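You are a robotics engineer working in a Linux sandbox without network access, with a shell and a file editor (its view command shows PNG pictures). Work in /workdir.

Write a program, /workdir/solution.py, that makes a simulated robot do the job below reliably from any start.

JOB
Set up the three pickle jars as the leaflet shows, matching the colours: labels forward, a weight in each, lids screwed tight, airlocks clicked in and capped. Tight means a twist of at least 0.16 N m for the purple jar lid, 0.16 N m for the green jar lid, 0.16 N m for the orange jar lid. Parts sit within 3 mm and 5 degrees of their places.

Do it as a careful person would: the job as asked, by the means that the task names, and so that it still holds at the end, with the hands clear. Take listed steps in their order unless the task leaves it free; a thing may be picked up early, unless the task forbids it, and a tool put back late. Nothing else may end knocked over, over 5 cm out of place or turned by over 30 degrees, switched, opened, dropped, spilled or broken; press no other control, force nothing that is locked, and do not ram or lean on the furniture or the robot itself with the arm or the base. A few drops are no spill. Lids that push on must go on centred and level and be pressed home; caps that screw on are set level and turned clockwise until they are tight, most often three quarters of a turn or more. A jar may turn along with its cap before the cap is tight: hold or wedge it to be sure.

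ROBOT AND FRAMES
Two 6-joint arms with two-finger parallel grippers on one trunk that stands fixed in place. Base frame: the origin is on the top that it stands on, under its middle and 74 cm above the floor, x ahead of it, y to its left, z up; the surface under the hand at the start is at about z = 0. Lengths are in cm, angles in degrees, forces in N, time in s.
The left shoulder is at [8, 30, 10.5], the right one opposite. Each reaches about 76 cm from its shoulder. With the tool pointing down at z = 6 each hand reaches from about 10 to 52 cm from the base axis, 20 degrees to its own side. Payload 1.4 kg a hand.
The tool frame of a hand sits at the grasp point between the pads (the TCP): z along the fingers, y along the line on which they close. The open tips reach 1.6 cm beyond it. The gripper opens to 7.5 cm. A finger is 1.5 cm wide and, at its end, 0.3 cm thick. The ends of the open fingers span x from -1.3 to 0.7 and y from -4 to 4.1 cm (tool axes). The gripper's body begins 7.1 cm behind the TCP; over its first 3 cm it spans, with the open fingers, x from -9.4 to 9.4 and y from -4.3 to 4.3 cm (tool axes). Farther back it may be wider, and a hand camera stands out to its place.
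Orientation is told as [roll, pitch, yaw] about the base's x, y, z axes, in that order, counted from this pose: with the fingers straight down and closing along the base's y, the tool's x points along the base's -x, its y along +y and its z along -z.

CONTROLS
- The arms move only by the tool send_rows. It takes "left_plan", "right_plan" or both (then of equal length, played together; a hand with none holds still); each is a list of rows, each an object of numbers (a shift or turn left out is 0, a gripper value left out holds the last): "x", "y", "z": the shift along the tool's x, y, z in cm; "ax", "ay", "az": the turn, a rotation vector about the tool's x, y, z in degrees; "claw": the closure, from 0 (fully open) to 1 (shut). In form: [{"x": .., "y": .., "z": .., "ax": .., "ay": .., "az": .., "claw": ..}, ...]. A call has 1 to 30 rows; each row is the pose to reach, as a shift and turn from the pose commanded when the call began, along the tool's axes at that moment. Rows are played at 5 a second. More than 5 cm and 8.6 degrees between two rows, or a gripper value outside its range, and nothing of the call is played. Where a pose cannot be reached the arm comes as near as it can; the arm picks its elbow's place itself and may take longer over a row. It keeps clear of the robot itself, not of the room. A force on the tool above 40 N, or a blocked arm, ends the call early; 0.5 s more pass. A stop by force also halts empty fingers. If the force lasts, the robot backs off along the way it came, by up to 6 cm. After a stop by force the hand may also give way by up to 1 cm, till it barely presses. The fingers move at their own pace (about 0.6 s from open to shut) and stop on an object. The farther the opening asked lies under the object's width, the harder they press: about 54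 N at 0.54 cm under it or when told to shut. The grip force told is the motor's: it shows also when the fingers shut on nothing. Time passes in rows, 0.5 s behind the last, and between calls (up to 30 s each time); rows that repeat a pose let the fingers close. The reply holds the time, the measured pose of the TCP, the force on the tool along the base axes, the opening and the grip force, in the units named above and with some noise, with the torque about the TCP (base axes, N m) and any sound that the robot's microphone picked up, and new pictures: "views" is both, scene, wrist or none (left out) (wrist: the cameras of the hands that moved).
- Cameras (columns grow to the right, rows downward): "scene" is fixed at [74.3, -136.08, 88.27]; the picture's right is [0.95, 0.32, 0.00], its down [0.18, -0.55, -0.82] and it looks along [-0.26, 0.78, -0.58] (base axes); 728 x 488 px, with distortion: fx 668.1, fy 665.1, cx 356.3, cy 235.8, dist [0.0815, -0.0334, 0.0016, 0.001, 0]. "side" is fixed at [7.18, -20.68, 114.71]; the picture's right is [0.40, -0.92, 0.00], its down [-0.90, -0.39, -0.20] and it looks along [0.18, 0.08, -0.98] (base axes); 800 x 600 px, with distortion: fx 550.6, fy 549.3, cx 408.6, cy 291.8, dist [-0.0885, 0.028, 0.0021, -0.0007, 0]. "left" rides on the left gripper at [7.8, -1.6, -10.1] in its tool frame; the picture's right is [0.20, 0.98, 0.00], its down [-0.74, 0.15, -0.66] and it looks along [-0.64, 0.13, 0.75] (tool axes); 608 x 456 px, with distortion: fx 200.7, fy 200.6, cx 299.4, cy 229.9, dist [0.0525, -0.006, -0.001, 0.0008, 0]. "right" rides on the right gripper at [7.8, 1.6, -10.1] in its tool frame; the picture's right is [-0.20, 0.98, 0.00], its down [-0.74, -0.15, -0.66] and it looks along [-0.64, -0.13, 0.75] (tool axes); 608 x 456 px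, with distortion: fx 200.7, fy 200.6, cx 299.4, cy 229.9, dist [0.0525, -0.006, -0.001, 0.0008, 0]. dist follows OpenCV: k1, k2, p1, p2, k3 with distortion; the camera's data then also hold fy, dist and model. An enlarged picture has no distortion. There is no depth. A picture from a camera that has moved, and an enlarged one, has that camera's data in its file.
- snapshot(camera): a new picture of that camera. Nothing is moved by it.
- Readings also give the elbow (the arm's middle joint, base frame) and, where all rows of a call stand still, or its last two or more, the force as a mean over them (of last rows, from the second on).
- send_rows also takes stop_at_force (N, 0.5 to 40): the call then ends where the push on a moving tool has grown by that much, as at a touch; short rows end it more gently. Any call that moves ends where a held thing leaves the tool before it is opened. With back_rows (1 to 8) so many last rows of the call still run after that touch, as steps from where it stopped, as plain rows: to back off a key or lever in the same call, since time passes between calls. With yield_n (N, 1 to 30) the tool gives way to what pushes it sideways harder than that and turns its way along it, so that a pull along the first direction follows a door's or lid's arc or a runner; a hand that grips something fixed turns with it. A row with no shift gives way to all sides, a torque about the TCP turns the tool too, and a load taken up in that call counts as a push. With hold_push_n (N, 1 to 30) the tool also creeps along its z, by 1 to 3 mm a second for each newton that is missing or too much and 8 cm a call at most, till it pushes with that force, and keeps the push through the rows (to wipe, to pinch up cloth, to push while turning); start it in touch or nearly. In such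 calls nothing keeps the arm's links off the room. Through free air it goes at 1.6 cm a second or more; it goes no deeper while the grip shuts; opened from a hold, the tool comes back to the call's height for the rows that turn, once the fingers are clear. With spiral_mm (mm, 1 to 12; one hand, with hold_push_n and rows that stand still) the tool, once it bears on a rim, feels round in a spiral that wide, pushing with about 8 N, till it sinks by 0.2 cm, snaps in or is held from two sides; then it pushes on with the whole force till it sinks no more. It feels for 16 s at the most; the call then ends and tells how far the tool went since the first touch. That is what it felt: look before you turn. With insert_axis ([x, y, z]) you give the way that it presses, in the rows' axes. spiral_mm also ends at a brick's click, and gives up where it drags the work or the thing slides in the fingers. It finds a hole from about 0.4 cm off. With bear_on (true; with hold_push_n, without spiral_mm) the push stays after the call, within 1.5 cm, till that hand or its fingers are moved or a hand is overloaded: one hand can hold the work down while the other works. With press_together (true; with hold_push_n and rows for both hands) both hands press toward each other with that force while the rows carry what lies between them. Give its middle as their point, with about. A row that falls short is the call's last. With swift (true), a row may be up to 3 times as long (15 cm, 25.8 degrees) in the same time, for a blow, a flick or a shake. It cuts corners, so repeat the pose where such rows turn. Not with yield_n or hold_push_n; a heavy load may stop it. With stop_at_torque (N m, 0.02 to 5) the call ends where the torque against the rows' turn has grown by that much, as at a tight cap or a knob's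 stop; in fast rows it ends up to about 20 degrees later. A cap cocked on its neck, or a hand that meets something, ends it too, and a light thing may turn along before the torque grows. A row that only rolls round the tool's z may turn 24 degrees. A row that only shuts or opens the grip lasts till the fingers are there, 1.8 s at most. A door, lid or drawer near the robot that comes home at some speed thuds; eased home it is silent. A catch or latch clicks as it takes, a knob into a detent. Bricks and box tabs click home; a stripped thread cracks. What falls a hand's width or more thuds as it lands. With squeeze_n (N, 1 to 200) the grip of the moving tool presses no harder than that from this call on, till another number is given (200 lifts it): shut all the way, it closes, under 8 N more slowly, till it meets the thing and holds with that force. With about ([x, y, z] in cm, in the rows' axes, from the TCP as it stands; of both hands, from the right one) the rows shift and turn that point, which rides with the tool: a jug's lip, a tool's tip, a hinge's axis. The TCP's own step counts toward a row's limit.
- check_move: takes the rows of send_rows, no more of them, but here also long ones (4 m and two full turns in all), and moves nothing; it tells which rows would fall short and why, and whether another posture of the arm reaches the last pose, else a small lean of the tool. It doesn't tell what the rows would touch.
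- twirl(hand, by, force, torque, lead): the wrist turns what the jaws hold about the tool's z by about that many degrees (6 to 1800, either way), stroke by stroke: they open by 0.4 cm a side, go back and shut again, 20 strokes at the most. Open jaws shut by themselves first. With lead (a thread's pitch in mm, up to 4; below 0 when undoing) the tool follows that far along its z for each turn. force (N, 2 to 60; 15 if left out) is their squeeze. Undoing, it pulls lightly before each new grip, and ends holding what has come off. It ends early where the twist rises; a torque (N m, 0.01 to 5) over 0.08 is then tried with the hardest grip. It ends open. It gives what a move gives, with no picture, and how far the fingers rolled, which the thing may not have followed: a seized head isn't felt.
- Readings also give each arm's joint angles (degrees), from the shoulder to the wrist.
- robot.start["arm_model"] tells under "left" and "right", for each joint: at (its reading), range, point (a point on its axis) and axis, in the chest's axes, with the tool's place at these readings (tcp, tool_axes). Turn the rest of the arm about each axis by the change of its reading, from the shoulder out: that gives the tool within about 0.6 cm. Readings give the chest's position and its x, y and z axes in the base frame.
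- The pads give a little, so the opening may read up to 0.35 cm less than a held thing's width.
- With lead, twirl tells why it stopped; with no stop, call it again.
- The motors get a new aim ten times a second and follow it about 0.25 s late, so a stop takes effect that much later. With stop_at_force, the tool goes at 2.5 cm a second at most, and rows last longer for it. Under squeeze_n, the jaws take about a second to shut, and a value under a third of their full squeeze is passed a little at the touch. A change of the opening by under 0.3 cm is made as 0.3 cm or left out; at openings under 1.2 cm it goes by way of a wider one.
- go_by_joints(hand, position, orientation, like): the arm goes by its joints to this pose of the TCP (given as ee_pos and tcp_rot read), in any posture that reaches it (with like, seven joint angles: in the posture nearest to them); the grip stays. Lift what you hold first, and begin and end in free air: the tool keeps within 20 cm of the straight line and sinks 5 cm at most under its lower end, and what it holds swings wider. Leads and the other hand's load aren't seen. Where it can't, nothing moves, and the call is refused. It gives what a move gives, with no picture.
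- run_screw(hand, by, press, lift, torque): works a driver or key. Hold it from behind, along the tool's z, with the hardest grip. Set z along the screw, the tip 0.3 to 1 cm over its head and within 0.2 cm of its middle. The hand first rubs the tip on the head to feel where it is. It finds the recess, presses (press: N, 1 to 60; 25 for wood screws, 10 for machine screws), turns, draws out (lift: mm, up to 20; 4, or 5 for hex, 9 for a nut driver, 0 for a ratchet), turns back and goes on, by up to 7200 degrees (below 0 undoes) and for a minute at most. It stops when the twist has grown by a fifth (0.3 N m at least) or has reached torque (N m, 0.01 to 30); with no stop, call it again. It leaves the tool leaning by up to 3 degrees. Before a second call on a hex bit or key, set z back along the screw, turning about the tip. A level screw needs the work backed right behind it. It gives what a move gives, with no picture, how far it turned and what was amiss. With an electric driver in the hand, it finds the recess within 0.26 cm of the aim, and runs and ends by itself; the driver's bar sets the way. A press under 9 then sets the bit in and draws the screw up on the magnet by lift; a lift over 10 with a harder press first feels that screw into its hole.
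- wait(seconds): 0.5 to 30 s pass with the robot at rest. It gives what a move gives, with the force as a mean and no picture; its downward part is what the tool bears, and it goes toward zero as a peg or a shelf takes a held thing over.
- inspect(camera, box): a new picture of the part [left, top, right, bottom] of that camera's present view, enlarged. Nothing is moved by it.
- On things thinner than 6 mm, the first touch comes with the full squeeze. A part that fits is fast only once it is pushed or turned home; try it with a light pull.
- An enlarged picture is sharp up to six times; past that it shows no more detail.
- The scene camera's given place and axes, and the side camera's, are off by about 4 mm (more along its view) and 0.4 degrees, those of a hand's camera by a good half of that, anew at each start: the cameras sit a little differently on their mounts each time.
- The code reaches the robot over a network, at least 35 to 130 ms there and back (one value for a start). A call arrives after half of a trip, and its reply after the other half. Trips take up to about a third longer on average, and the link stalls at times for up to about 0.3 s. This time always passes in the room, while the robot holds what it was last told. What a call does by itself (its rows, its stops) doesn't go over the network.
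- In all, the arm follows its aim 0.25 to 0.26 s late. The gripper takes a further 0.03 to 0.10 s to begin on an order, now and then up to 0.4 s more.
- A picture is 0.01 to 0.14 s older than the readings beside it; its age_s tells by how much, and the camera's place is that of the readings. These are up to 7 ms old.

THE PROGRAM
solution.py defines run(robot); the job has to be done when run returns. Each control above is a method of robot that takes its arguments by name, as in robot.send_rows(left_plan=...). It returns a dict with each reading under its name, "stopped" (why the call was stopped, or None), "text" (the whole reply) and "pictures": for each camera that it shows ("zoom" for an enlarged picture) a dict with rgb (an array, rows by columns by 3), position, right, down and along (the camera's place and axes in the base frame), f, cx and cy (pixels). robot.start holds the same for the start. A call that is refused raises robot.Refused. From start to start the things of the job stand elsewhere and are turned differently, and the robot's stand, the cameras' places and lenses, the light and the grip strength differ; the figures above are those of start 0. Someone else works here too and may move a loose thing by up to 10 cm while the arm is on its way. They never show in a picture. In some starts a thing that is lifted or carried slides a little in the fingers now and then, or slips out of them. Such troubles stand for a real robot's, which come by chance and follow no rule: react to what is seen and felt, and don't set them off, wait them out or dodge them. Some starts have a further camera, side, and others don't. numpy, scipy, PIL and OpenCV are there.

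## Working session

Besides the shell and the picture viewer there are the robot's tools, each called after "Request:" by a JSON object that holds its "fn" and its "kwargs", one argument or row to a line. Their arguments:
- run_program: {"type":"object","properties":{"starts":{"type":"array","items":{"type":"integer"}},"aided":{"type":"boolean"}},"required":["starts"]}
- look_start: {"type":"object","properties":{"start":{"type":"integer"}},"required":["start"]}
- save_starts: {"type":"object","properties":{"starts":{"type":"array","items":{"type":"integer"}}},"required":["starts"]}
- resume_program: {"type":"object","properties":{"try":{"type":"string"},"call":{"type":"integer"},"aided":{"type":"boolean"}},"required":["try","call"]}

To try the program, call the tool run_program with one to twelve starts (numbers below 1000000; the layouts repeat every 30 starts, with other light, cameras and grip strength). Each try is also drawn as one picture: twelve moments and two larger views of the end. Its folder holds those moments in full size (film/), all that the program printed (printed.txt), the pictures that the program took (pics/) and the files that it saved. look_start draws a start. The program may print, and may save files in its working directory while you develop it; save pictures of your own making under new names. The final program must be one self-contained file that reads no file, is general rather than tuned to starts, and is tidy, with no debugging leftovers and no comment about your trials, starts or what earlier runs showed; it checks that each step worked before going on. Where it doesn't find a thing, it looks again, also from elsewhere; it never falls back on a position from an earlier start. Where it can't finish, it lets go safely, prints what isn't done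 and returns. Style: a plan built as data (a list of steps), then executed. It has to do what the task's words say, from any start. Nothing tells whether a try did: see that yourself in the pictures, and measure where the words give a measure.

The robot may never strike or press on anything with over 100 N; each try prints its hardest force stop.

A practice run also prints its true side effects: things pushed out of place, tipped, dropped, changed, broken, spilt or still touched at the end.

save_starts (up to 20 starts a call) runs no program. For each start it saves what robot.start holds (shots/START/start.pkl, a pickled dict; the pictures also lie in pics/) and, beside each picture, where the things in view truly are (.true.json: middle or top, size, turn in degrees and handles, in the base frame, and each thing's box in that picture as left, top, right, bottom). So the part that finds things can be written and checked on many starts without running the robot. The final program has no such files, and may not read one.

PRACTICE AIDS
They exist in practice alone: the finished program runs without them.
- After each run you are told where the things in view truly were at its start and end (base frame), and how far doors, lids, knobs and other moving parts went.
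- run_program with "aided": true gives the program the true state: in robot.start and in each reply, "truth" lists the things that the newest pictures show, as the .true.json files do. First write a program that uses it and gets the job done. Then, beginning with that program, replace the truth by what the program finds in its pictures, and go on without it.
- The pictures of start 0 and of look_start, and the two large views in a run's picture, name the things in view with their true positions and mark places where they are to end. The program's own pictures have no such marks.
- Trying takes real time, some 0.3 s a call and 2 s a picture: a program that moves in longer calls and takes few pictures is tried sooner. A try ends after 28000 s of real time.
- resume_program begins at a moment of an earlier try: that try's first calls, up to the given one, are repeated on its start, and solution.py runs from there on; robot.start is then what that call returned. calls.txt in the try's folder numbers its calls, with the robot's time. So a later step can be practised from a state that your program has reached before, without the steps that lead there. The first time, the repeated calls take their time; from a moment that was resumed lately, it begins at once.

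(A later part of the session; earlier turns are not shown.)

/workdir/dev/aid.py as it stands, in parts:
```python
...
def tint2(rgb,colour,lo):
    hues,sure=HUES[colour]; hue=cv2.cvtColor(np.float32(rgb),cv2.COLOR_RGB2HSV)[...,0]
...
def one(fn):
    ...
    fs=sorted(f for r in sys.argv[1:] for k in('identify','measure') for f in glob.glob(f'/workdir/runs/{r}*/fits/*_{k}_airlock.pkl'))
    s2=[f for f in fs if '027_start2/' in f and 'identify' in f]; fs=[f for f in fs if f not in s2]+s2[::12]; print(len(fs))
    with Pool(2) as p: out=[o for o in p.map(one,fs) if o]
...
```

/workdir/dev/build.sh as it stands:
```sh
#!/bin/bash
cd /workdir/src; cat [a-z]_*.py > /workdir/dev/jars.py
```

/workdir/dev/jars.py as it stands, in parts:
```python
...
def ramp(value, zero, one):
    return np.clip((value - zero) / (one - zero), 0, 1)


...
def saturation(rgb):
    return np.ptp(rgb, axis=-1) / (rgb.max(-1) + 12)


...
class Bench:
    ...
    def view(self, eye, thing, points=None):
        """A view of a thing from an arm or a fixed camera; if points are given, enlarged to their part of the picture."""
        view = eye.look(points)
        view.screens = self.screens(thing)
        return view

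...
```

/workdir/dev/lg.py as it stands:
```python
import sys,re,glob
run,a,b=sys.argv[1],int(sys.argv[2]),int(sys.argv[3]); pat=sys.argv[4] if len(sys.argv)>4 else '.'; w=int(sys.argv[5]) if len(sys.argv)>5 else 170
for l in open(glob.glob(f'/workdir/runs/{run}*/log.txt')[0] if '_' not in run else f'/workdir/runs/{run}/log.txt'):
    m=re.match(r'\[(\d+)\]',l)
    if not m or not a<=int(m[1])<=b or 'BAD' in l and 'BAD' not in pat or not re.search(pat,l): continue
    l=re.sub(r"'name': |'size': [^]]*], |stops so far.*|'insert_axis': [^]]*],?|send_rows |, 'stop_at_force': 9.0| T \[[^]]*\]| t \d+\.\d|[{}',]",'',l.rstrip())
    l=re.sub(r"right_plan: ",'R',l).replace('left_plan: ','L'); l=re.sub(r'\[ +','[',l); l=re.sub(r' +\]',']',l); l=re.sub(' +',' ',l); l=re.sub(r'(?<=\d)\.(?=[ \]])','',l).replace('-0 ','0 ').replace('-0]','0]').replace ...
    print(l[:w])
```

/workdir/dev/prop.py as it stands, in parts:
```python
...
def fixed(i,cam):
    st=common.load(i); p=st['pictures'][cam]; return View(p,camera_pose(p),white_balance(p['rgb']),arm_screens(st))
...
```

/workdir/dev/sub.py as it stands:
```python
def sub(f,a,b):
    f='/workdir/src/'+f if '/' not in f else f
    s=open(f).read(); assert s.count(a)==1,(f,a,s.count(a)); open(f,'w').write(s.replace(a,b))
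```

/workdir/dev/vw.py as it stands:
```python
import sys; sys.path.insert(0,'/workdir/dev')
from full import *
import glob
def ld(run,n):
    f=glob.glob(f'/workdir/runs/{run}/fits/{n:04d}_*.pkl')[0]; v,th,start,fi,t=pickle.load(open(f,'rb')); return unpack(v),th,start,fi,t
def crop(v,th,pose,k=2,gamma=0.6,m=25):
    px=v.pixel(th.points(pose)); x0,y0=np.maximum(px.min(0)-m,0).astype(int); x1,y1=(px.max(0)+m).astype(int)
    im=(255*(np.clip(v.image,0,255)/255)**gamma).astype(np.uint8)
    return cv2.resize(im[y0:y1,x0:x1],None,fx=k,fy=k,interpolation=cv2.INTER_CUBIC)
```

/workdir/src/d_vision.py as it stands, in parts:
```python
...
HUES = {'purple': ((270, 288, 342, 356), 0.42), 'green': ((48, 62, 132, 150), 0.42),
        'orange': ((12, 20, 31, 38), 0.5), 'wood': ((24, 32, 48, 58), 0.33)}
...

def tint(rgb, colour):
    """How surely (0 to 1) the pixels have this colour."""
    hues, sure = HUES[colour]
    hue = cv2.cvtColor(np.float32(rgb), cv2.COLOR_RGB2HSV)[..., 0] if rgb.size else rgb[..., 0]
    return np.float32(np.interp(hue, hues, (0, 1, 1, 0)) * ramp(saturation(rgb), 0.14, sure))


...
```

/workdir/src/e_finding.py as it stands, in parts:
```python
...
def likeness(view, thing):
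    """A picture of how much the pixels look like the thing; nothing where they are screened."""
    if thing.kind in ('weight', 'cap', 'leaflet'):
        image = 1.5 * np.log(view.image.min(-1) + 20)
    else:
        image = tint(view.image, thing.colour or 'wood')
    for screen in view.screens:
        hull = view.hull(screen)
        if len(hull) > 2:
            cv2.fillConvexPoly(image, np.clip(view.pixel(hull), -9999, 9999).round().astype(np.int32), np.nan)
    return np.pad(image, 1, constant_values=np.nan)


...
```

```bash
cd /workdir/dev && python - <<'EOF'
from sub import sub
F='/workdir/dev/aid.py'
sub(F,"    return np.float32(np.interp(hue,hues,(0,1,1,0))*np.interp(saturation(rgb),(lo[0],lo[1],sure),(0,lo[2],1)))",
"    w=np.interp(hue,hues,(0,1,1,0)); s=saturation(rgb); b=np.quantile((w*s)[::4,::4],lo[3])\n    return np.float32(w*np.interp(s-b,(lo[0],lo[1],sure),(0,lo[2],1)))")
sub(F,"VAR=[(0.14,0.28,0.5),(0.06,0.2,0.6),(0.04,0.16,0.7)]","VAR=[(0.04,0.16,0.7,0.5),(0.04,0.16,0.7,0.75),(0.02,0.12,0.7,0.75)]")
sub(F,"s2[::5]","s2[::12]")
EOF
OMP_NUM_THREADS=1 timeout 570 python aid.py 027 025
```

```text
520
purple 46 [46 46 46]
green 86 [69 69 68]
orange 57 [33 49 40]
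[('025_start0 0255_measure', [1, 0, 1]), ('025_start0 0261_measure', [0, 0, 0]), ('025_start0 0266_measure', [0, 0, 0]), ('025_start0 0273_measure', [0, 0, 0]), ('025_start0 0278_measure', [0, 0, 0]), ('025_start0 0439_measure', [0, 0, 0]), ('025_start0 0445_measure', [0, 0, 0]), ('025_start0 1263_identif', [0, 0, 0]), ('027_start2 1490_measure', [0, 0, 0]), ('027_start2 0073_identif', [0, 0, 0]), ('027_start2 0169_identif', [0, 0, 0]), ('027_start2 0760_identif', [0, 0, 0]), ('027_start2 0836_identif', [0, 0, 0]), ('027_start2 0942_identif', [0, 0, 0]), ('027_start2 0971_identif', [0, 0, 0]), ('027_start2 1135_identif', [0, 0, 0]), ('027_start2 1290_identif', [0, 0, 0]), ('027_start2 2300_identif', [0, 0, 0]), ('027_start2 2326_identif', [0, 0, 0]), ('027_start2 2346_identif', [0, 0, 1])]
```

```bash
cd /workdir/dev && cat > /tmp/e6.py <<'EOF'
import sys; sys.path.insert(0,'/workdir/dev')
from sub import sub
sub('d_vision.py','''def tint(rgb, colour):
    """How surely (0 to 1) the pixels have this colour."""
    hues, sure = HUES[colour]
    hue = cv2.cvtColor(np.float32(rgb), cv2.COLOR_RGB2HSV)[..., 0] if rgb.size else rgb[..., 0]
    return np.float32(np.interp(hue, hues, (0, 1, 1, 0)) * ramp(saturation(rgb), 0.14, sure))
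''','''def tint(rgb, colour, faint=False):
    """How surely (0 to 1) the pixels have this colour, which is faint behind glass."""
    hues, sure = HUES[colour]
    hue = cv2.cvtColor(np.float32(rgb), cv2.COLOR_RGB2HSV)[..., 0] if rgb.size else rgb[..., 0]
    strength = np.interp(saturation(rgb), (0.04, 0.16, sure), (0, 0.7, 1)) if faint else ramp(saturation(rgb), 0.14, sure)
    return np.float32(np.interp(hue, hues, (0, 1, 1, 0)) * strength)
''')
sub('e_finding.py',"image = tint(view.image, thing.colour or 'wood')","image = tint(view.image, thing.colour or 'wood', faint=thing.kind == 'airlock' and thing.colour != 'orange')")
EOF
python /tmp/e6.py; bash build.sh; (OMP_NUM_THREADS=1 timeout 580 python mockjob.py 2>&1 | sort -n | cut -c1-200 | awk '{ if ($2!="ok" || $NF!="[]") print; else printf "%s:%s/%s ", $1,$6,$18 }')
```

```text
0:368/7.0 1:352/9.8 2:336/5.9 3:362/8.8 4:333/7.5 5:354/7.0 6:364/9.2 7:271/7.3 8:324/11.0 9:408/7.4 10:316/7.0 11:382/22.8 12:306/7.5 13:323/9.6 14:334/8.9 15:318/7.5 16:322/10.1 17:344/9.4 18:326/11.6 19:325/12.1 20:387/11.2 21:299/7.2 22:339/10.5 23:349/6.6 24:307/6.7 25:362/8.1 26:288/9.1 27:305/9.5 28:359/9.5 29:291/9.1 
```

Request:
{"fn": "run_program", "kwargs": {
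  "starts": [29,20,0,4,11,19,18,14],
  "aided": true
}}

```text
start 29: the program ran to its end; ended at 1381 s after 949 calls; force stops 0; side effects: none; picture: runs/028_start29/film.png
truly, at the start (base frame, cm): jar of cabbage middle [9.1, 5.5, 4.7], turned 56.0 degrees; pickle weight middle [66.6, -30.1, 1.2], turned -69.0 degrees; airlock cap middle [53.4, -17.4, 0.8], turned -110.0 degrees; jar of beans middle [21.2, -24.9, 4.7], turned -57.0 degrees; pickle weight middle [59.9, -21.9, 1.2], turned -52.0 degrees; airlock cap middle [48.5, -60.9, 0.8], turned -86.0 degrees; jar of carrots middle [17.8, -15.5, 4.7], turned 166.0 degrees; pickle weight middle [48.5, -40.4, 1.2], turned 95.0 degrees; airlock cap middle [30.4, -31.9, 0.8], turned 107.0 degrees; purple jar lid middle [44.5, -10.1, 1.2], turned -126.0 degrees; purple airlock middle [55.4, -41.5, 1.5], turned -20.0 degrees; green jar lid middle [21.7, 11.7, 1.2], turned -177.0 degrees; green airlock middle [39.0, -38.2, 1.5], turned 6.0 degrees; orange jar lid middle [27.4, 1.1, 1.2], turned -160.0 degrees; orange airlock middle [47.8, -52.0, 1.5], turned 44.0 degrees; leaflet middle [57.4, 2.2, 13.3], turned -46.0 degrees
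truly, at the end (base frame, cm): jar of cabbage middle [29.7, -12.7, 5.5], turned -46.0 degrees; pickle weight middle [29.7, -12.8, 8.4], turned -35.0 degrees; airlock cap middle [36.7, -19.8, 16.5], turned -85.0 degrees; jar of beans middle [36.8, -19.9, 5.5], turned -45.0 degrees; pickle weight middle [36.8, -20.1, 8.4], turned -36.0 degrees; airlock cap middle [29.7, -12.7, 16.5], turned -47.0 degrees; jar of carrots middle [43.8, -26.8, 5.5], turned -45.0 degrees; pickle weight middle [43.6, -26.8, 8.4], turned 119.0 degrees; airlock cap middle [43.8, -26.8, 16.5], turned 123.0 degrees; purple jar lid middle [29.7, -12.7, 10.0], turned -82.0 degrees; purple airlock middle [29.7, -12.7, 13.7], turned 177.0 degrees; green jar lid middle [36.8, -19.9, 10.0], turned 128.0 degrees; green airlock middle [36.8, -19.9, 13.7], turned -122.0 degrees; orange jar lid middle [43.8, -26.8, 10.0], turned 140.0 degrees; orange airlock middle [43.8, -26.8, 13.7], turned -153.0 degrees; airlock stand middle [62.2, -37.5, 0.9], turned -45.0 degrees
The three jars are set up.
calls | 949 | t | 1381.3 | cpu 211 | MB | 485 | 644: the orange airlock is no longer where it was | 896: the cap has slipped out of the fingers

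start 20: the program ran to its end; ended at 176 s after 124 calls; force stops 0; side effects: none; picture: runs/028_start20/film.png
truly, at the start (base frame, cm): jar of cabbage middle [18.5, -2.8, 4.7], turned 98.0 degrees; pickle weight middle [30.5, -30.7, 1.2], turned -124.0 degrees; airlock cap middle [81.3, -30.2, 0.8], turned -76.0 degrees; jar of beans middle [29.8, 26.2, 4.7], turned 149.0 degrees; pickle weight middle [30.2, -18.1, 1.2], turned -178.0 degrees; airlock cap middle [57.6, -39.9, 0.8], turned 152.0 degrees; jar of carrots middle [42.2, -31.9, 4.7], turned -61.0 degrees; pickle weight middle [33.7, -45.7, 1.2], turned 60.0 degrees; airlock cap middle [64.9, -20.9, 0.8], turned -179.0 degrees; purple jar lid middle [24.7, 15.0, 1.2], turned -179.0 degrees; purple airlock middle [55.3, -28.9, 1.5], turned -17.0 degrees; green jar lid middle [20.7, -20.3, 1.2], turned 75.0 degrees; green airlock middle [56.9, -58.8, 1.5], turned 21.0 degrees; orange jar lid middle [38.9, 3.3, 1.2], turned 48.0 degrees; orange airlock middle [47.9, -47.4, 1.5], turned -134.0 degrees; airlock stand middle [65.8, -33.9, 0.9], turned -45.0 degrees
truly, at the end (base frame, cm): jar of cabbage middle [18.5, -2.8, 4.7], turned 98.0 degrees; pickle weight middle [30.5, -30.7, 1.2], turned -124.0 degrees; airlock cap middle [81.3, -30.2, 0.8], turned -76.0 degrees; jar of beans middle [29.8, 26.2, 4.7], turned 149.0 degrees; pickle weight middle [30.2, -18.1, 1.2], turned -178.0 degrees; airlock cap middle [57.6, -39.9, 0.8], turned 152.0 degrees; jar of carrots middle [42.2, -31.9, 4.7], turned -61.0 degrees; pickle weight middle [33.7, -45.7, 1.2], turned 60.0 degrees; airlock cap middle [64.9, -20.9, 0.8], turned -179.0 degrees; purple jar lid middle [24.7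, 15.0, 1.2], turned -179.0 degrees; purple airlock middle [55.3, -28.9, 1.5], turned -17.0 degrees; green jar lid middle [20.7, -20.3, 1.2], turned 75.0 degrees; green airlock middle [56.9, -58.8, 1.5], turned 21.0 degrees; orange jar lid middle [38.9, 3.3, 1.2], turned 48.0 degrees; orange airlock middle [47.9, -47.4, 1.5], turned -134.0 degrees; airlock stand middle [65.8, -33.9, 0.9], turned -45.0 degrees
Stopped, because the purple airlock is out of reach. Not done:
- bring the parts within reach
- put the airlock stand back
- stand the orange jar in its pocket, label forward
- stand the green jar in its pocket, label forward
- stand the purple jar in its pocket, label forward
- put a weight in the orange jar
- put a weight in the green jar
- put a weight in the purple jar
- screw the orange lid on
- screw the green lid on
- screw the purple lid on
- click the orange airlock in
- click the green airlock in
- click the purple airlock in
- cap the orange airlock
- cap the green airlock
- cap the purple airlock
- see that the airlock stand is at its place
- take the hands away
The job is not finished.
calls | 124 | t | 175.8 | cpu 117 | MB | 485 | 91: the purple airlock is out of reach | 96: the purple airlock is out of reach | 101: the purple airlock is out of reach | 105: the purple airlock is out of reach | 109: the purple airlock is out of reach | 113: the purple airlock is out of reach | 117: the purple airlock is out of reach | 121: the purple airlock is out of reach

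start 0: the program ran to its end; ended at 2411 s after 1700 calls; force stops 0; side effects: none; picture: runs/028_start0/film.png
truly, at the start (base frame, cm): jar of cabbage middle [8.0, 10.7, 4.7], turned 140.0 degrees; pickle weight middle [53.6, -46.8, 1.2], turned 169.0 degrees; airlock cap middle [63.4, -26.2, 0.8], turned 118.0 degrees; jar of beans middle [15.3, -13.6, 4.7], turned 51.0 degrees; pickle weight middle [38.0, -55.8, 1.2], turned -143.0 degrees; airlock cap middle [41.7, -39.0, 0.8], turned -31.0 degrees; jar of carrots middle [27.1, -27.2, 4.7], turned -179.0 degrees; pickle weight middle [63.5, -63.9, 1.2], turned 16.0 degrees; airlock cap middle [32.8, -49.0, 0.8], turned 42.0 degrees; purple jar lid middle [39.6, -5.2, 1.2], turned -95.0 degrees; purple airlock middle [70.7, -60.4, 1.5], turned -75.0 degrees; green jar lid middle [7.3, -6.1, 1.2], turned -118.0 degrees; green airlock middle [53.1, -20.4, 1.5], turned -85.0 degrees; orange jar lid middle [26.4, -3.7, 1.2], turned -146.0 degrees; orange airlock middle [76.5, -48.5, 1.5], turned -142.0 degrees; leaflet middle [67.4, -5.4, 13.3], turned -55.0 degrees
truly, at the end (base frame, cm): jar of cabbage middle [33.3, -16.3, 5.5], turned -46.0 degrees; pickle weight middle [40.3, -23.2, 8.4], turned -166.0 degrees; airlock cap middle [63.4, -26.2, 0.8], turned 118.0 degrees; jar of beans middle [40.3, -23.4, 5.5], turned -45.0 degrees; pickle weight middle [47.1, -30.4, 8.4], turned -112.0 degrees; airlock cap middle [41.7, -39.0, 0.8], turned -31.0 degrees; jar of carrots middle [47.4, -30.4, 5.5], turned -45.0 degrees; pickle weight middle [33.5, -16.2, 8.4], turned 49.0 degrees; airlock cap middle [32.8, -49.0, 0.8], turned 42.0 degrees; purple jar lid middle [39.6,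 -5.2, 1.2], turned -95.0 degrees; purple airlock middle [28.3, -39.9, 1.5], turned 60.0 degrees; green jar lid middle [7.3, -6.1, 1.2], turned -118.0 degrees; green airlock middle [53.1, -20.4, 1.5], turned -85.0 degrees; orange jar lid middle [45.2, -30.5, 10.2], turned 117.0 degrees; orange airlock middle [16.7, -36.0, 1.5], turned -180.0 degrees; airlock stand middle [65.6, -40.9, 0.9], turned -46.0 degrees
CAPPED
calls | 1700 | t | 2411.2 | cpu 708 | MB | 481 | 221: the orange airlock is no longer where it was | 247: the orange airlock is no longer where it was | 271: the orange airlock is no longer where it was | 692: the orange lid is no longer where it was

start 4: the program ran to its end; ended at 1678 s after 1093 calls; force stops 1, the hardest at 48 N; side effects: none; picture: runs/028_start4/film.png
truly, at the start (base frame, cm): jar of cabbage middle [11.9, 5.0, 4.7], turned 150.0 degrees; pickle weight middle [52.5, -37.9, 1.2], turned -120.0 degrees; airlock cap middle [53.7, -13.8, 0.8], turned 159.0 degrees; jar of beans middle [12.0, -11.2, 4.7], turned -144.0 degrees; pickle weight middle [57.6, -21.5, 1.2], turned -147.0 degrees; airlock cap middle [27.4, -27.7, 0.8], turned 49.0 degrees; jar of carrots middle [9.4, 16.3, 4.7], turned 119.0 degrees; pickle weight middle [32.2, -41.9, 1.2], turned -66.0 degrees; airlock cap middle [55.5, -59.9, 0.8], turned 8.0 degrees; purple jar lid middle [23.7, -20.7, 1.2], turned 153.0 degrees; purple airlock middle [43.2, -39.6, 1.5], turned 171.0 degrees; green jar lid middle [40.3, -2.0, 1.2], turned -39.0 degrees; green airlock middle [70.9, -33.1, 1.5], turned 9.0 degrees; orange jar lid middle [26.9, 11.7, 1.2], turned 134.0 degrees; orange airlock middle [67.3, -51.2, 1.5], turned 118.0 degrees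; airlock stand middle [62.2, -37.5, 0.9], turned -45.0 degrees
truly, at the end (base frame, cm): jar of cabbage middle [29.7, -12.7, 5.5], turned -45.0 degrees; pickle weight middle [43.8, -26.7, 8.4], turned -104.0 degrees; airlock cap middle [36.7, -19.7, 16.5], turned 173.0 degrees; jar of beans middle [36.8, -19.8, 5.5], turned -45.0 degrees; pickle weight middle [29.7, -12.6, 8.4], turned -109.0 degrees; airlock cap middle [43.9, -26.8, 16.5], turned 63.0 degrees; jar of carrots middle [43.9, -26.8, 5.5], turned -45.0 degrees; pickle weight middle [36.7, -19.8, 8.4], turned -31.0 degrees; airlock cap middle [29.7, -12.7, 16.5], turned 75.0 degrees; purple jar lid middle [29.7, -12.7, 10.0], turned 128.0 degrees; purple airlock middle [29.7, -12.7, 13.7], turned 155.0 degrees; green jar lid middle [36.8, -19.8, 10.0], turned -54.0 degrees; green airlock middle [36.8, -19.8, 13.7], turned 136.0 degrees; orange jar lid middle [43.9, -26.8, 10.0], turned 79.0 degrees; orange airlock middle [43.9, -26.8, 13.7], turned 109.0 degrees; airlock stand middle [62.2, -37.5, 0.9], turned -45.0 degrees
The three jars are set up.
calls | 1093 | t | 1678.1 | cpu 260 | MB | 480 | 153: the weight is no longer where it was | 809: the right arm did not get there: stopped in row 24 (right hand): the force on the tool passed its limit at 48 N (the readings are from after the stop); the commanded pose is now the measured one | 934: the right arm did not get there: None | 939: the right arm did not get there: None | 944: the right arm did not get there: None | 949: the right arm did not get there: None | 1013: the cap has slipped out of the fingers

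start 11: the program ran to its end; ended at 398 s after 255 calls; force stops 0; side effects: none; picture: runs/028_start11/film.png
truly, at the start (base frame, cm): jar of cabbage middle [55.1, 6.1, 4.7], turned -69.0 degrees; pickle weight middle [1.2, 9.9, 1.2], turned 118.0 degrees; airlock cap middle [42.5, -16.1, 0.8], turned -87.0 degrees; jar of beans middle [35.9, 17.0, 4.7], turned 142.0 degrees; pickle weight middle [16.8, -14.8, 1.2], turned 14.0 degrees; airlock cap middle [34.2, 8.7, 0.8], turned 44.0 degrees; jar of carrots middle [55.1, 19.1, 4.7], turned 82.0 degrees; pickle weight middle [5.0, -13.9, 1.2], turned -179.0 degrees; airlock cap middle [15.1, 26.5, 0.8], turned -118.0 degrees; purple jar lid middle [51.6, -14.8, 1.2], turned 153.0 degrees; purple airlock middle [16.6, 11.1, 1.5], turned 127.0 degrees; green jar lid middle [70.5, -5.4, 1.2], turned 63.0 degrees; green airlock middle [29.6, -16.7, 1.5], turned 116.0 degrees; orange jar lid middle [72.6, 6.9, 1.2], turned -36.0 degrees; orange airlock middle [25.5, 16.8, 1.5], turned 62.0 degrees; leaflet middle [53.3, -37.3, 13.3], turned 174.0 degrees
truly, at the end (base frame, cm): jar of cabbage middle [55.1, 6.1, 4.7], turned -69.0 degrees; pickle weight middle [1.2, 9.9, 1.2], turned 118.0 degrees; airlock cap middle [42.5, -16.1, 0.8], turned -87.0 degrees; jar of beans middle [35.9, 17.0, 4.7], turned 142.0 degrees; pickle weight middle [16.8, -14.8, 1.2], turned 14.0 degrees; airlock cap middle [34.2, 8.7, 0.8], turned 44.0 degrees; jar of carrots middle [55.1, 19.1, 4.7], turned 82.0 degrees; pickle weight middle [5.0, -13.9, 1.2], turned -179.0 degrees; airlock cap middle [15.1, 26.5, 0.8], turned -118.0 degrees; purple jar lid middle [51.6, -14.8, 1.2], turned 153.0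 degrees; purple airlock middle [16.6, 11.1, 1.5], turned 127.0 degrees; green jar lid middle [70.5, -5.4, 1.2], turned 63.0 degrees; green airlock middle [29.6, -16.7, 1.5], turned 116.0 degrees; orange jar lid middle [72.6, 6.9, 1.2], turned -36.0 degrees; orange airlock middle [25.5, 16.8, 1.5], turned 62.0 degrees; leaflet middle [53.3, -37.3, 13.3], turned 174.0 degrees
Stopped, because the rack's labels cannot be made out. Not done:
- read the rack's labels
The job is not finished.
calls | 255 | t | 397.6 | cpu 52 | MB | 484 | 90: the rack's labels cannot be made out | 113: the rack's labels cannot be made out | 135: the rack's labels cannot be made out | 156: the rack's labels cannot be made out | 180: the rack's labels cannot be made out | 204: the rack's labels cannot be made out | 227: the rack's labels cannot be made out | 250: the rack's labels cannot be made out

start 19: the program ran to its end; ended at 2965 s after 1700 calls; force stops 0; side effects: none; picture: runs/028_start19/film.png
truly, at the start (base frame, cm): jar of cabbage middle [27.6, 12.2, 4.7], turned -156.0 degrees; pickle weight middle [34.0, -46.0, 1.2], turned -119.0 degrees; airlock cap middle [28.2, -22.5, 0.8], turned -136.0 degrees; jar of beans middle [41.3, 4.0, 4.7], turned 171.0 degrees; pickle weight middle [49.9, -37.9, 1.2], turned 172.0 degrees; airlock cap middle [40.1, -51.1, 0.8], turned 60.0 degrees; jar of carrots middle [24.3, -14.6, 4.7], turned -74.0 degrees; pickle weight middle [55.7, -44.9, 1.2], turned -132.0 degrees; airlock cap middle [50.0, -49.0, 0.8], turned -172.0 degrees; purple jar lid middle [16.9, 6.1, 1.2], turned -60.0 degrees; purple airlock middle [38.4, -24.6, 1.5], turned 115.0 degrees; green jar lid middle [14.7, -9.4, 1.2], turned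 115.0 degrees; green airlock middle [39.5, -4.6, 1.5], turned -49.0 degrees; orange jar lid middle [6.7, 14.3, 1.2], turned 114.0 degrees; orange airlock middle [40.8, -15.9, 4.2], turned -24.0 degrees; leaflet middle [49.9, 22.9, 13.3], turned -44.0 degrees
truly, at the end (base frame, cm): jar of cabbage middle [27.6, 12.2, 4.7], turned -156.0 degrees; pickle weight middle [34.0, -46.0, 1.2], turned -119.0 degrees; airlock cap middle [28.2, -22.5, 0.8], turned -136.0 degrees; jar of beans middle [41.3, 4.0, 4.7], turned 171.0 degrees; pickle weight middle [49.9, -37.9, 1.2], turned 172.0 degrees; airlock cap middle [40.1, -51.1, 0.8], turned 60.0 degrees; jar of carrots middle [24.3, -14.6, 4.7], turned -74.0 degrees; pickle weight middle [55.7, -44.9, 1.2], turned -132.0 degrees; airlock cap middle [50.0, -49.0, 0.8], turned -172.0 degrees; purple jar lid middle [16.9, 6.1, 1.2], turned -60.0 degrees; purple airlock middle [38.4, -24.6, 1.5], turned 115.0 degrees; green jar lid middle [14.7, -9.4, 1.2], turned 115.0 degrees; green airlock middle [39.5, -4.6, 1.5], turned -49.0 degrees; orange jar lid middle [6.7, 14.3, 1.2], turned 114.0 degrees; orange airlock middle [40.8, -15.9, 4.2], turned -24.0 degrees; leaflet middle [49.9, 22.9, 13.3], turned -44.0 degrees
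CAPPED
calls | 1700 | t | 2932.9 | cpu 1965 | MB | 488

start 18: the program ran to its end; ended at 1434 s after 981 calls; force stops 0; side effects: none; picture: runs/028_start18/film.png
truly, at the start (base frame, cm): jar of cabbage middle [37.7, -2.5, 4.7], turned -175.0 degrees; pickle weight middle [30.8, -36.5, 1.2], turned -98.0 degrees; airlock cap middle [44.0, -11.1, 0.8], turned 169.0 degrees; jar of beans middle [21.2, -7.8, 4.7], turned -62.0 degrees; pickle weight middle [34.5, -51.5, 1.2], turned -40.0 degrees; airlock cap middle [53.8, -18.2, 0.8], turned 159.0 degrees; jar of carrots middle [22.0, -31.7, 4.7], turned 160.0 degrees; pickle weight middle [40.6, -38.3, 1.2], turned 50.0 degrees; airlock cap middle [64.8, -61.4, 0.8], turned 104.0 degrees; purple jar lid middle [26.5, 8.8, 1.2], turned 133.0 degrees; purple airlock middle [70.2, -31.5, 1.5], turned -108.0 degrees; green jar lid middle [19.4, 18.8, 1.2], turned 140.0 degrees; green airlock middle [53.5, -63.1, 1.5], turned 20.0 degrees; orange jar lid middle [9.9, -5.0, 1.2], turned 87.0 degrees; orange airlock middle [46.3, -45.1, 1.5], turned 153.0 degrees; airlock stand middle [65.8, -41.0, 0.9], turned -45.0 degrees
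truly, at the end (base frame, cm): jar of cabbage middle [33.2, -16.3, 5.5], turned -45.0 degrees; pickle weight middle [40.2, -23.2, 8.4], turned -72.0 degrees; airlock cap middle [40.2, -23.3, 16.5], turned -166.0 degrees; jar of beans middle [40.2, -23.3, 5.5], turned -45.0 degrees; pickle weight middle [47.1, -30.3, 8.4], turned -5.0 degrees; airlock cap middle [47.4, -30.4, 16.5], turned 164.0 degrees; jar of carrots middle [47.4, -30.4, 5.5], turned -46.0 degrees; pickle weight middle [33.2, -16.4, 8.4], turned 97.0 degrees; airlock cap middle [33.2, -16.3, 16.5], turned 137.0 degrees; purple jar lid middle [33.2, -16.3, 10.0], turned 98.0 degrees; purple airlock middle [33.2, -16.3, 13.7], turned 85.0 degrees; green jar lid middle [40.2, -23.3, 10.0], turned 85.0 degrees; green airlock middle [40.2, -23.3, 13.7], turned -119.0 degrees; orange jar lid middle [47.4, -30.4, 10.0], turned -2.0 degrees; orange airlock middle [47.4, -30.4, 13.7], turned -123.0 degrees; airlock stand middle [65.8, -41.0, 0.9], turned -45.0 degrees
The three jars are set up.
calls | 981 | t | 1433.9 | cpu 267 | MB | 485 | 308: the purple jar is no longer where it was

start 14: the program ran to its end; ended at 168 s after 109 calls; force stops 0; side effects: none; picture: runs/028_start14/film.png
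truly, at the start (base frame, cm): jar of cabbage middle [58.3, 25.4, 4.7], turned -58.0 degrees; pickle weight middle [43.5, -9.3, 1.2], turned -179.0 degrees; airlock cap middle [42.3, -20.1, 0.8], turned 168.0 degrees; jar of beans middle [39.5, 15.5, 4.7], turned -3.0 degrees; pickle weight middle [19.1, -39.6, 1.2], turned -83.0 degrees; airlock cap middle [13.5, -56.5, 0.8], turned -131.0 degrees; jar of carrots middle [21.4, -17.5, 4.7], turned 123.0 degrees; pickle weight middle [26.3, -37.7, 1.2], turned -75.0 degrees; airlock cap middle [25.1, -55.3, 0.8], turned 33.0 degrees; purple jar lid middle [47.8, -1.5, 1.2], turned -140.0 degrees; purple airlock middle [25.4, -47.0, 1.5], turned 2.0 degrees; green jar lid middle [32.2, 33.2, 1.2], turned 82.0 degrees; green airlock middle [35.6, -31.6, 1.5], turned 80.0 degrees; orange jar lid middle [38.8, 5.5, 1.2], turned -2.0 degrees; orange airlock middle [45.2, -41.3, 1.5], turned -30.0 degrees; airlock stand middle [37.5, -45.5, 0.9], turned -90.0 degrees
truly, at the end (base frame, cm): jar of cabbage middle [58.3, 25.4, 4.7], turned -58.0 degrees; pickle weight middle [43.5, -9.3, 1.2], turned -179.0 degrees; airlock cap middle [42.3, -20.1, 0.8], turned 168.0 degrees; jar of beans middle [39.5, 15.5, 4.7], turned -3.0 degrees; pickle weight middle [19.1, -39.6, 1.2], turned -83.0 degrees; airlock cap middle [13.5, -56.5, 0.8], turned -131.0 degrees; jar of carrots middle [21.4, -17.5, 4.7], turned 123.0 degrees; pickle weight middle [26.3, -37.7, 1.2], turned -75.0 degrees; airlock cap middle [25.1, -55.3, 0.8], turned 33.0 degrees; purple jar lid middle [47.8, -1.5, 1.2], turned -140.0 degrees; purple airlock middle [25.4, -47.0, 1.5], turned 2.0 degrees; green jar lid middle [32.2, 33.2, 1.2], turned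 82.0 degrees; green airlock middle [35.6, -31.6, 1.5], turned 80.0 degrees; orange jar lid middle [38.8, 5.5, 1.2], turned -2.0 degrees; orange airlock middle [45.2, -41.3, 1.5], turned -30.0 degrees; airlock stand middle [37.5, -45.5, 0.9], turned -90.0 degrees
Stopped, because the green airlock is out of reach. Not done:
- bring the parts within reach
- put the airlock stand back
- stand the purple jar in its pocket, label forward
- stand the green jar in its pocket, label forward
- stand the orange jar in its pocket, label forward
- put a weight in the purple jar
- put a weight in the green jar
- put a weight in the orange jar
- screw the purple lid on
- screw the green lid on
- screw the orange lid on
- click the purple airlock in
- click the green airlock in
- click the orange airlock in
- cap the purple airlock
- cap the green airlock
- cap the orange airlock
- see that the airlock stand is at its place
- take the hands away
The job is not finished.
calls | 109 | t | 167.8 | cpu 98 | MB | 479 | 83: the green airlock is out of reach | 87: the green airlock is out of reach | 91: the green airlock is out of reach | 94: the green airlock is out of reach | 97: the green airlock is out of reach | 100: the green airlock is out of reach | 103: the green airlock is out of reach | 106: the green airlock is out of reach
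```

```bash
cd /workdir/dev
python lg.py 028_start0 660 712 . 175
```

```text
[660] R1 pos [26.62 -4.16 6.0] F [-0.8 -2.5 -0.7] w 7.48 0.0
[661] m orange lid ok q 0.93 vis 1.00 moved [0 0.2 0.2 0 0 0] at [26.22 -3.55 1.37] lean 0.0 err [-0.18 0.15 0.17] tilt 0 yaw -146.0 50 right
[662] R1 pos [26.6 -3.98 6.22] F [0.3 -2.9 -0.8] w 7.48 0.0
[663] R1 pos [26.6 -4.08 6.28] F [-0.9 -1.3 -0.5] w 7.48 0.2
[664] m orange lid ok q 0.91 vis 1.00 moved [0 -0.1 0.2 0.1 0 0] at [26.3 -3.6 1.37] lean 0.1 err [-0.1 0.1 0.17] tilt 0 yaw -146.0 50 right
[665] R7 pos [26.34 -4.22 3.1] F [0.1 -0.1 0.6] w 7.48 0.1
[666] R2 pos [26.49 -4.15 2.46] F [1.2 0.9 0.7] w 7.48 0.0
[667] R5 squeeze_n: 40 pos [26.48 -4.04 2.38] F [-0.21 -0.61 0.03] w 5.78 36.7
[668] R3 pos [26.55 -4.12 5.31] F [-0.2 0.3 -2.4] w 5.78 36.3
[669] held orange lid ok q 0.69 vis 0.89 moved [0 0.1 0 0.4 0.2 0.1] at [26.25 -3.6 4.27] lean 0.5 err [-0.05 0 0.27] tilt 0 yaw -146.0 50 right
[670] R23 pos [46.94 -30.72 14.7] F [2.3 -0.5 1.7] w 5.78 35.8
[671] R1 pos [47.08 -30.49 14.37] F [-2.5 -0.4 -1.2] w 5.78 36.3
[672] held orange lid ok q 0.67 vis 0.89 moved [0 0 0 -0.2 -0.2 0.2] at [47.28 -30.45 13.32] lean 0.2 err [-0.02 0.15 -0.18] tilt 1 yaw 159.0 -5 right
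[673] sight_rack rack ok q 0.91 vis 0.18 moved [-0.1 0.1 0 0.1 0.1 0.1] at [40.25 -23.27 1.18] lean 0.2 right
[674] R3 pos [47.23 -30.38 12.93] F [3.6 -0.7 0.8] w 5.78 35.8
[675] held orange lid ok q 0.67 vis 0.89 moved [0 0 0 0 0 0.2] at [47.42 -30.34 11.9] lean 0.3 err [-0.08 0.06 -0.1] tilt 1 yaw 159.0 -5 right
[676] sight_rack rack ok q 0.92 vis 0.20 moved [-0.1 0.1 0 0.1 0.1 0.1] at [40.25 -23.31 1.19] lean 0.1 right
[677] R1 pos [47.21 -30.34 13.01] F [3.4 0.2 0.3] w 5.78 36.4
[678] R1 pos [47.21 -30.39 13.01] F [3.3 -1.0 1.1] w 5.78 36.9
[679] R1 pos [47.14 -30.45 13.03] F [3.5 0.3 1.4] w 5.78 36.2
[680] held orange lid ok q 0.67 vis 0.89 moved [0 0 0 0 -0.1 0.2] at [47.35 -30.45 12] lean 0.5 err [-0.05 -0.05 -0.1] tilt 1 yaw 158.0 -5 right
[681] R2 pos [47.3 -30.38 12.52] F [0.3 -0.3 0.7] w 5.78 36.7
[682] R1 pos [47.28 -30.38 12.3] F [2.2 1.3 5.2] w 5.78 36.5
[683] R6 hold_push_n: 3 pos [47.32 -30.35 12.27] F [0.43 -0.11 3.43] w 5.78 36.6
[684] R2 pos [47.33 -30.42 12.27] F [-2.63 0.01 -0.9] w 7.38 0.0
[685] R4 pos [47.23 -30.39 16.22] F [-3.5 0.4 -1.7] w 7.38 0.1
[686] ~ pickle weight [47.3 -30.5 8.4] -> [47.1 -30.4 8.4] yaw -107.0 -112.0 tilt 0
[686] ~ jar of carrots [47.4 -30.5 5.5] -> [47.4 -30.4 5.5] yaw -44.0 -45.0 tilt 0
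[686] ~ orange jar lid [47.4 -30.4 12.1] -> [45.2 -30.5 10.2] yaw 158.0 117.0 tilt 47
[686] m orange lid NO q 0.35 vis 0.94 moved [-1.2 -1.3 -0.7 3.6 -8.6 0] at [45.37 -30.5 10.12] lean 9.3 err [0.17 0 -0.08] tilt 47 yaw 117.0 -45 right
[687] R7 pos [43.39 -30.41 17.4] F [3.6 0.5 1.3] w 7.38 0.0
[688] m orange lid NO q 0.13 vis 1.00 moved [-0.4 -1.2 -0.6 3.3 -3.4 0] at [46.07 -31.02 10.2] lean 4.8 err [0.87 -0.52 0] tilt 47 yaw 117.0 -45 right
[689] R11 pos [44.84 -33.2 17.66] F [0.1 -0.6 0.3] w 7.38 0.0
[690] m orange lid NO q 0.17 vis 1.00 moved [-1.6 -0.8 -0.4 3.2 5.1 0] at [45.65 -30.03 10.44] lean 6.1 err [0.45 0.47 0.24] tilt 47 yaw 117.0 -45 right
[691] R21 pos [44.33 -27.53 17.45] F [-0.7 -0.1 -1.5] w 7.38 0.1
[692] m orange lid NO q 0.10 vis 1.00 moved [-1.2 -0.1 0.4 3.3 -2.9 0] at [46.27 -29.76 11.25] lean 4.4 err [1.07 0.74 1.05] tilt 47 yaw 117.0 -45 right
[692] == lose orange lid@[47.3 -30.49 10.8]
[692] !! lose the orange lid is no longer where it was
[692] !! put_in the orange lid is no longer where it was
[692] !! screw_lid the orange lid is no longer where it was
[692] == recover
[693] wait seconds: 0.5 pos [44.33 -27.54 17.47] F [0.22 -0.28 -0.4] w 7.38 0.0
[694] wait seconds: 0.5 pos [44.33 -27.53 17.47] F [0.51 -0.23 -0.25] w 7.38 0.1
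[694] == search
[697] identify orange jar ok q 0.28 vis 0.89 [0.27 0.4 0 0 0 0 0] moved [-0.3 -0.9 0 0 0 -0.4] at [2.39 -52.63 4.68] lean 0.0 err [-45.01 -22.23 -0.82] tilt 0 yaw -45.0 45 mer
[697] identify orange lid NO q 0.13 vis 1.00 [0.24 0.05 0] moved [0.1 -0.8 0 0 0 0] at [-1.54 -48.24 1.19] lean 0.0 err [-46.74 -17.74 -9.01] tilt 47 yaw 117.0 0 merit -0.05
[697] identify orange airlock NO q 0.15 vis 1.00 [0.84 0.45 0.11 0 0.09 0.13] moved [-0.3 -0.4 -0.2 -4.9 5.2 -0.2] at [-0.42 -46.74 1.48] lean 84.8 err [-17.12 -10.74 -0.02] t
[699] identify orange jar NO q 0.08 vis 0.86 [0 0.02 0.02 0 0 0.14 0] moved [-0.1 -1.3 0.4 0 0 -1] at [56.09 -46.02 5.09] lean 0.0 err [8.69 -15.62 -0.41] tilt 0 yaw -45.0 44 
[699] identify orange lid NO q 0.24 vis 0.56 [0.55 0 0] moved [-0.9 0.8 -1 0 0 0] at [55.14 -44.96 0.23] lean 0.0 err [9.94 -14.46 -9.97] tilt 47 yaw 117.0 0 merit -0.22
[699] identify orange airlock ok q 0.23 vis 0.61 [0.49 0.45 0.17 0 0.16 0.28] moved [-0.1 -0.4 0.2 2.9 0.5 0.4] at [53.49 -44.62 1.44] lean 89.4 err [36.79 -8.62 -0.06] tilt 9
[700] identify orange jar NO q 0.15 vis 0.44 [0.27 0.08 0.04 0 0 0.01 0] moved [0 -0.1 -0.2 0 0 1.9] at [48.92 -37.41 4.54] lean 0.0 err [1.52 -7.01 -0.96] tilt 0 yaw -45.0 77
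[700] identify orange lid NO q 0.26 vis 0.35 [0.49 0 0] moved [0.4 -0.4 0.3 0 0 0] at [48.79 -38.18 1.49] lean 0.0 err [3.59 -7.68 -8.71] tilt 47 yaw 117.0 0 merit -0.19
[700] identify orange airlock ok q 0.26 vis 0.57 [0.63 0.72 0.19 0 0.13 0.34] moved [0.1 -0.1 0 2.3 -1 -0.1] at [47.38 -38.84 1.5] lean 91.0 err [30.68 -2.84 0] tilt 90 yaw -1
[701] identify orange jar NO q 0.31 vis 0.58 [0.21 0.18 0 0 0 0 0.48] moved [0.1 0.5 0.8 0 0 -1] at [81.02 -22.54 5.54] lean 0.0 err [33.62 7.86 0.04] tilt 0 yaw -45.0 29 meri
[701] identify orange lid NO q 0.15 vis 1.00 [0.26 0.04 0.11] moved [-0.4 -0.4 -0.8 0 0 0] at [81.22 -23.84 0.36] lean 0.0 err [36.02 6.66 -9.84] tilt 47 yaw 117.0 0 merit -0.
[701] identify orange airlock ok q 0.29 vis 0.88 [0 0 0.42 0.3 0.13 0.34] moved [0 0.1 -0.9 -5.6 2 -0.6] at [81.01 -24.47 1.62] lean 87.9 err [64.31 11.53 0.12] tilt 90 yaw -1
[702] R18 pos [17.06 -48.68 21.69] F [0.4 -0.8 2.5] w 7.38 0.1
[704] identify orange jar ok q 0.37 vis 0.61 [0.29 0.45 0 0 0 0 0] moved [-0.1 0.2 0 0 0 0] at [46.94 -92.94 4.7] lean 0.0 err [-0.46 -62.54 -0.8] tilt 0 yaw -45.0 45 merit -0
[704] identify orange lid NO q 0.08 vis 0.58 [0.16 0 0] moved [-0.7 0 0 0 0 0] at [46.93 -93.43 1.2] lean 0.0 err [1.73 -62.93 -9] tilt 47 yaw 117.0 0 merit -0.00
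[704] identify orange airlock NO q 0.16 vis 0.87 [0 0 0.22 0 0.09 0.24] moved [0 -0.5 -0.1 -0.3 -0.4 -0.8] at [47.71 -91.85 1.48] lean 90.4 err [31.01 -55.85 -0.02] tilt 90 ya
[706] identify orange jar ok q 0.28 vis 0.89 [0.3 0.38 0.01 0 0 0 0] moved [-0.3 -0.9 0 0 0 0.3] at [2.38 -52.65 4.69] lean 0.0 err [-45.02 -22.25 -0.81] tilt 0 yaw -45.0 45 m
[706] identify orange lid NO q 0.12 vis 1.00 [0.23 0.04 0] moved [0.1 0 0 0 0 0] at [-1.53 -48.25 1.2] lean 0.0 err [-46.73 -17.75 -9] tilt 47 yaw 117.0 0 merit -0.04
[706] identify orange airlock NO q 0.19 vis 1.00 [0.31 0.37 0.2 0 0.1 0.26] moved [-0.1 -0.1 -0.4 -5.8 1 0.1] at [-0.44 -47.27 1.49] lean 89.0 err [-17.14 -11.27 -0.01] tilt 9
[708] R17 pos [27.0 -22.55 21.7] F [-1.2 0.0 -1.9] w 7.38 0.0
[711] identify orange jar ok q 0.28 vis 0.89 [0.29 0.38 0.04 0 0 0 0] moved [-0.3 -0.9 0 0 0 0.3] at [2.37 -52.65 4.69] lean 0.0 err [-45.03 -22.25 -0.81] tilt 0 yaw -45.0 45 
[711] identify orange lid NO q 0.12 vis 1.00 [0.23 0.04 0] moved [0.1 0 0 0 0 0] at [-1.54 -48.24 1.2] lean 0.0 err [-46.74 -17.74 -9] tilt 47 yaw 117.0 0 merit -0.04
[711] identify orange airlock NO q 0.14 vis 1.00 [0.78 0.64 0.26 0 0 0.06] moved [-0.1 0.3 -0.3 -3 1.9 -0.2] at [-0.91 -47.18 1.49] lean 88.1 err [-17.61 -11.18 -0.01] tilt 90
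[712] identify orange jar ok q 0.13 vis 0.85 [0.17 0.09 0.13 0 0 0 0] moved [-0.1 -0.5 0 0 0 0.1] at [35.91 -83.8 4.7] lean 0.0 err [-11.49 -53.4 -0.8] tilt 0 yaw -45.0 45 mer
[712] identify orange lid NO q 0.03 vis 0.75 [0.08 0 0] moved [-0.3 -0.5 0 0 0 0] at [36.5 -83.89 1.2] lean 0.0 err [-8.7 -53.39 -9] tilt 47 yaw 117.0 0 merit -0.18
[712] identify orange airlock NO q 0.13 vis 0.91 [0 0.54 0 0.04 0 0.26] moved [-0.1 0.5 -0.5 -0.2 2.2 -0.2] at [38.7 -82.95 1.48] lean 87.8 err [22 -46.95 -0.02] tilt 90 yaw -
```

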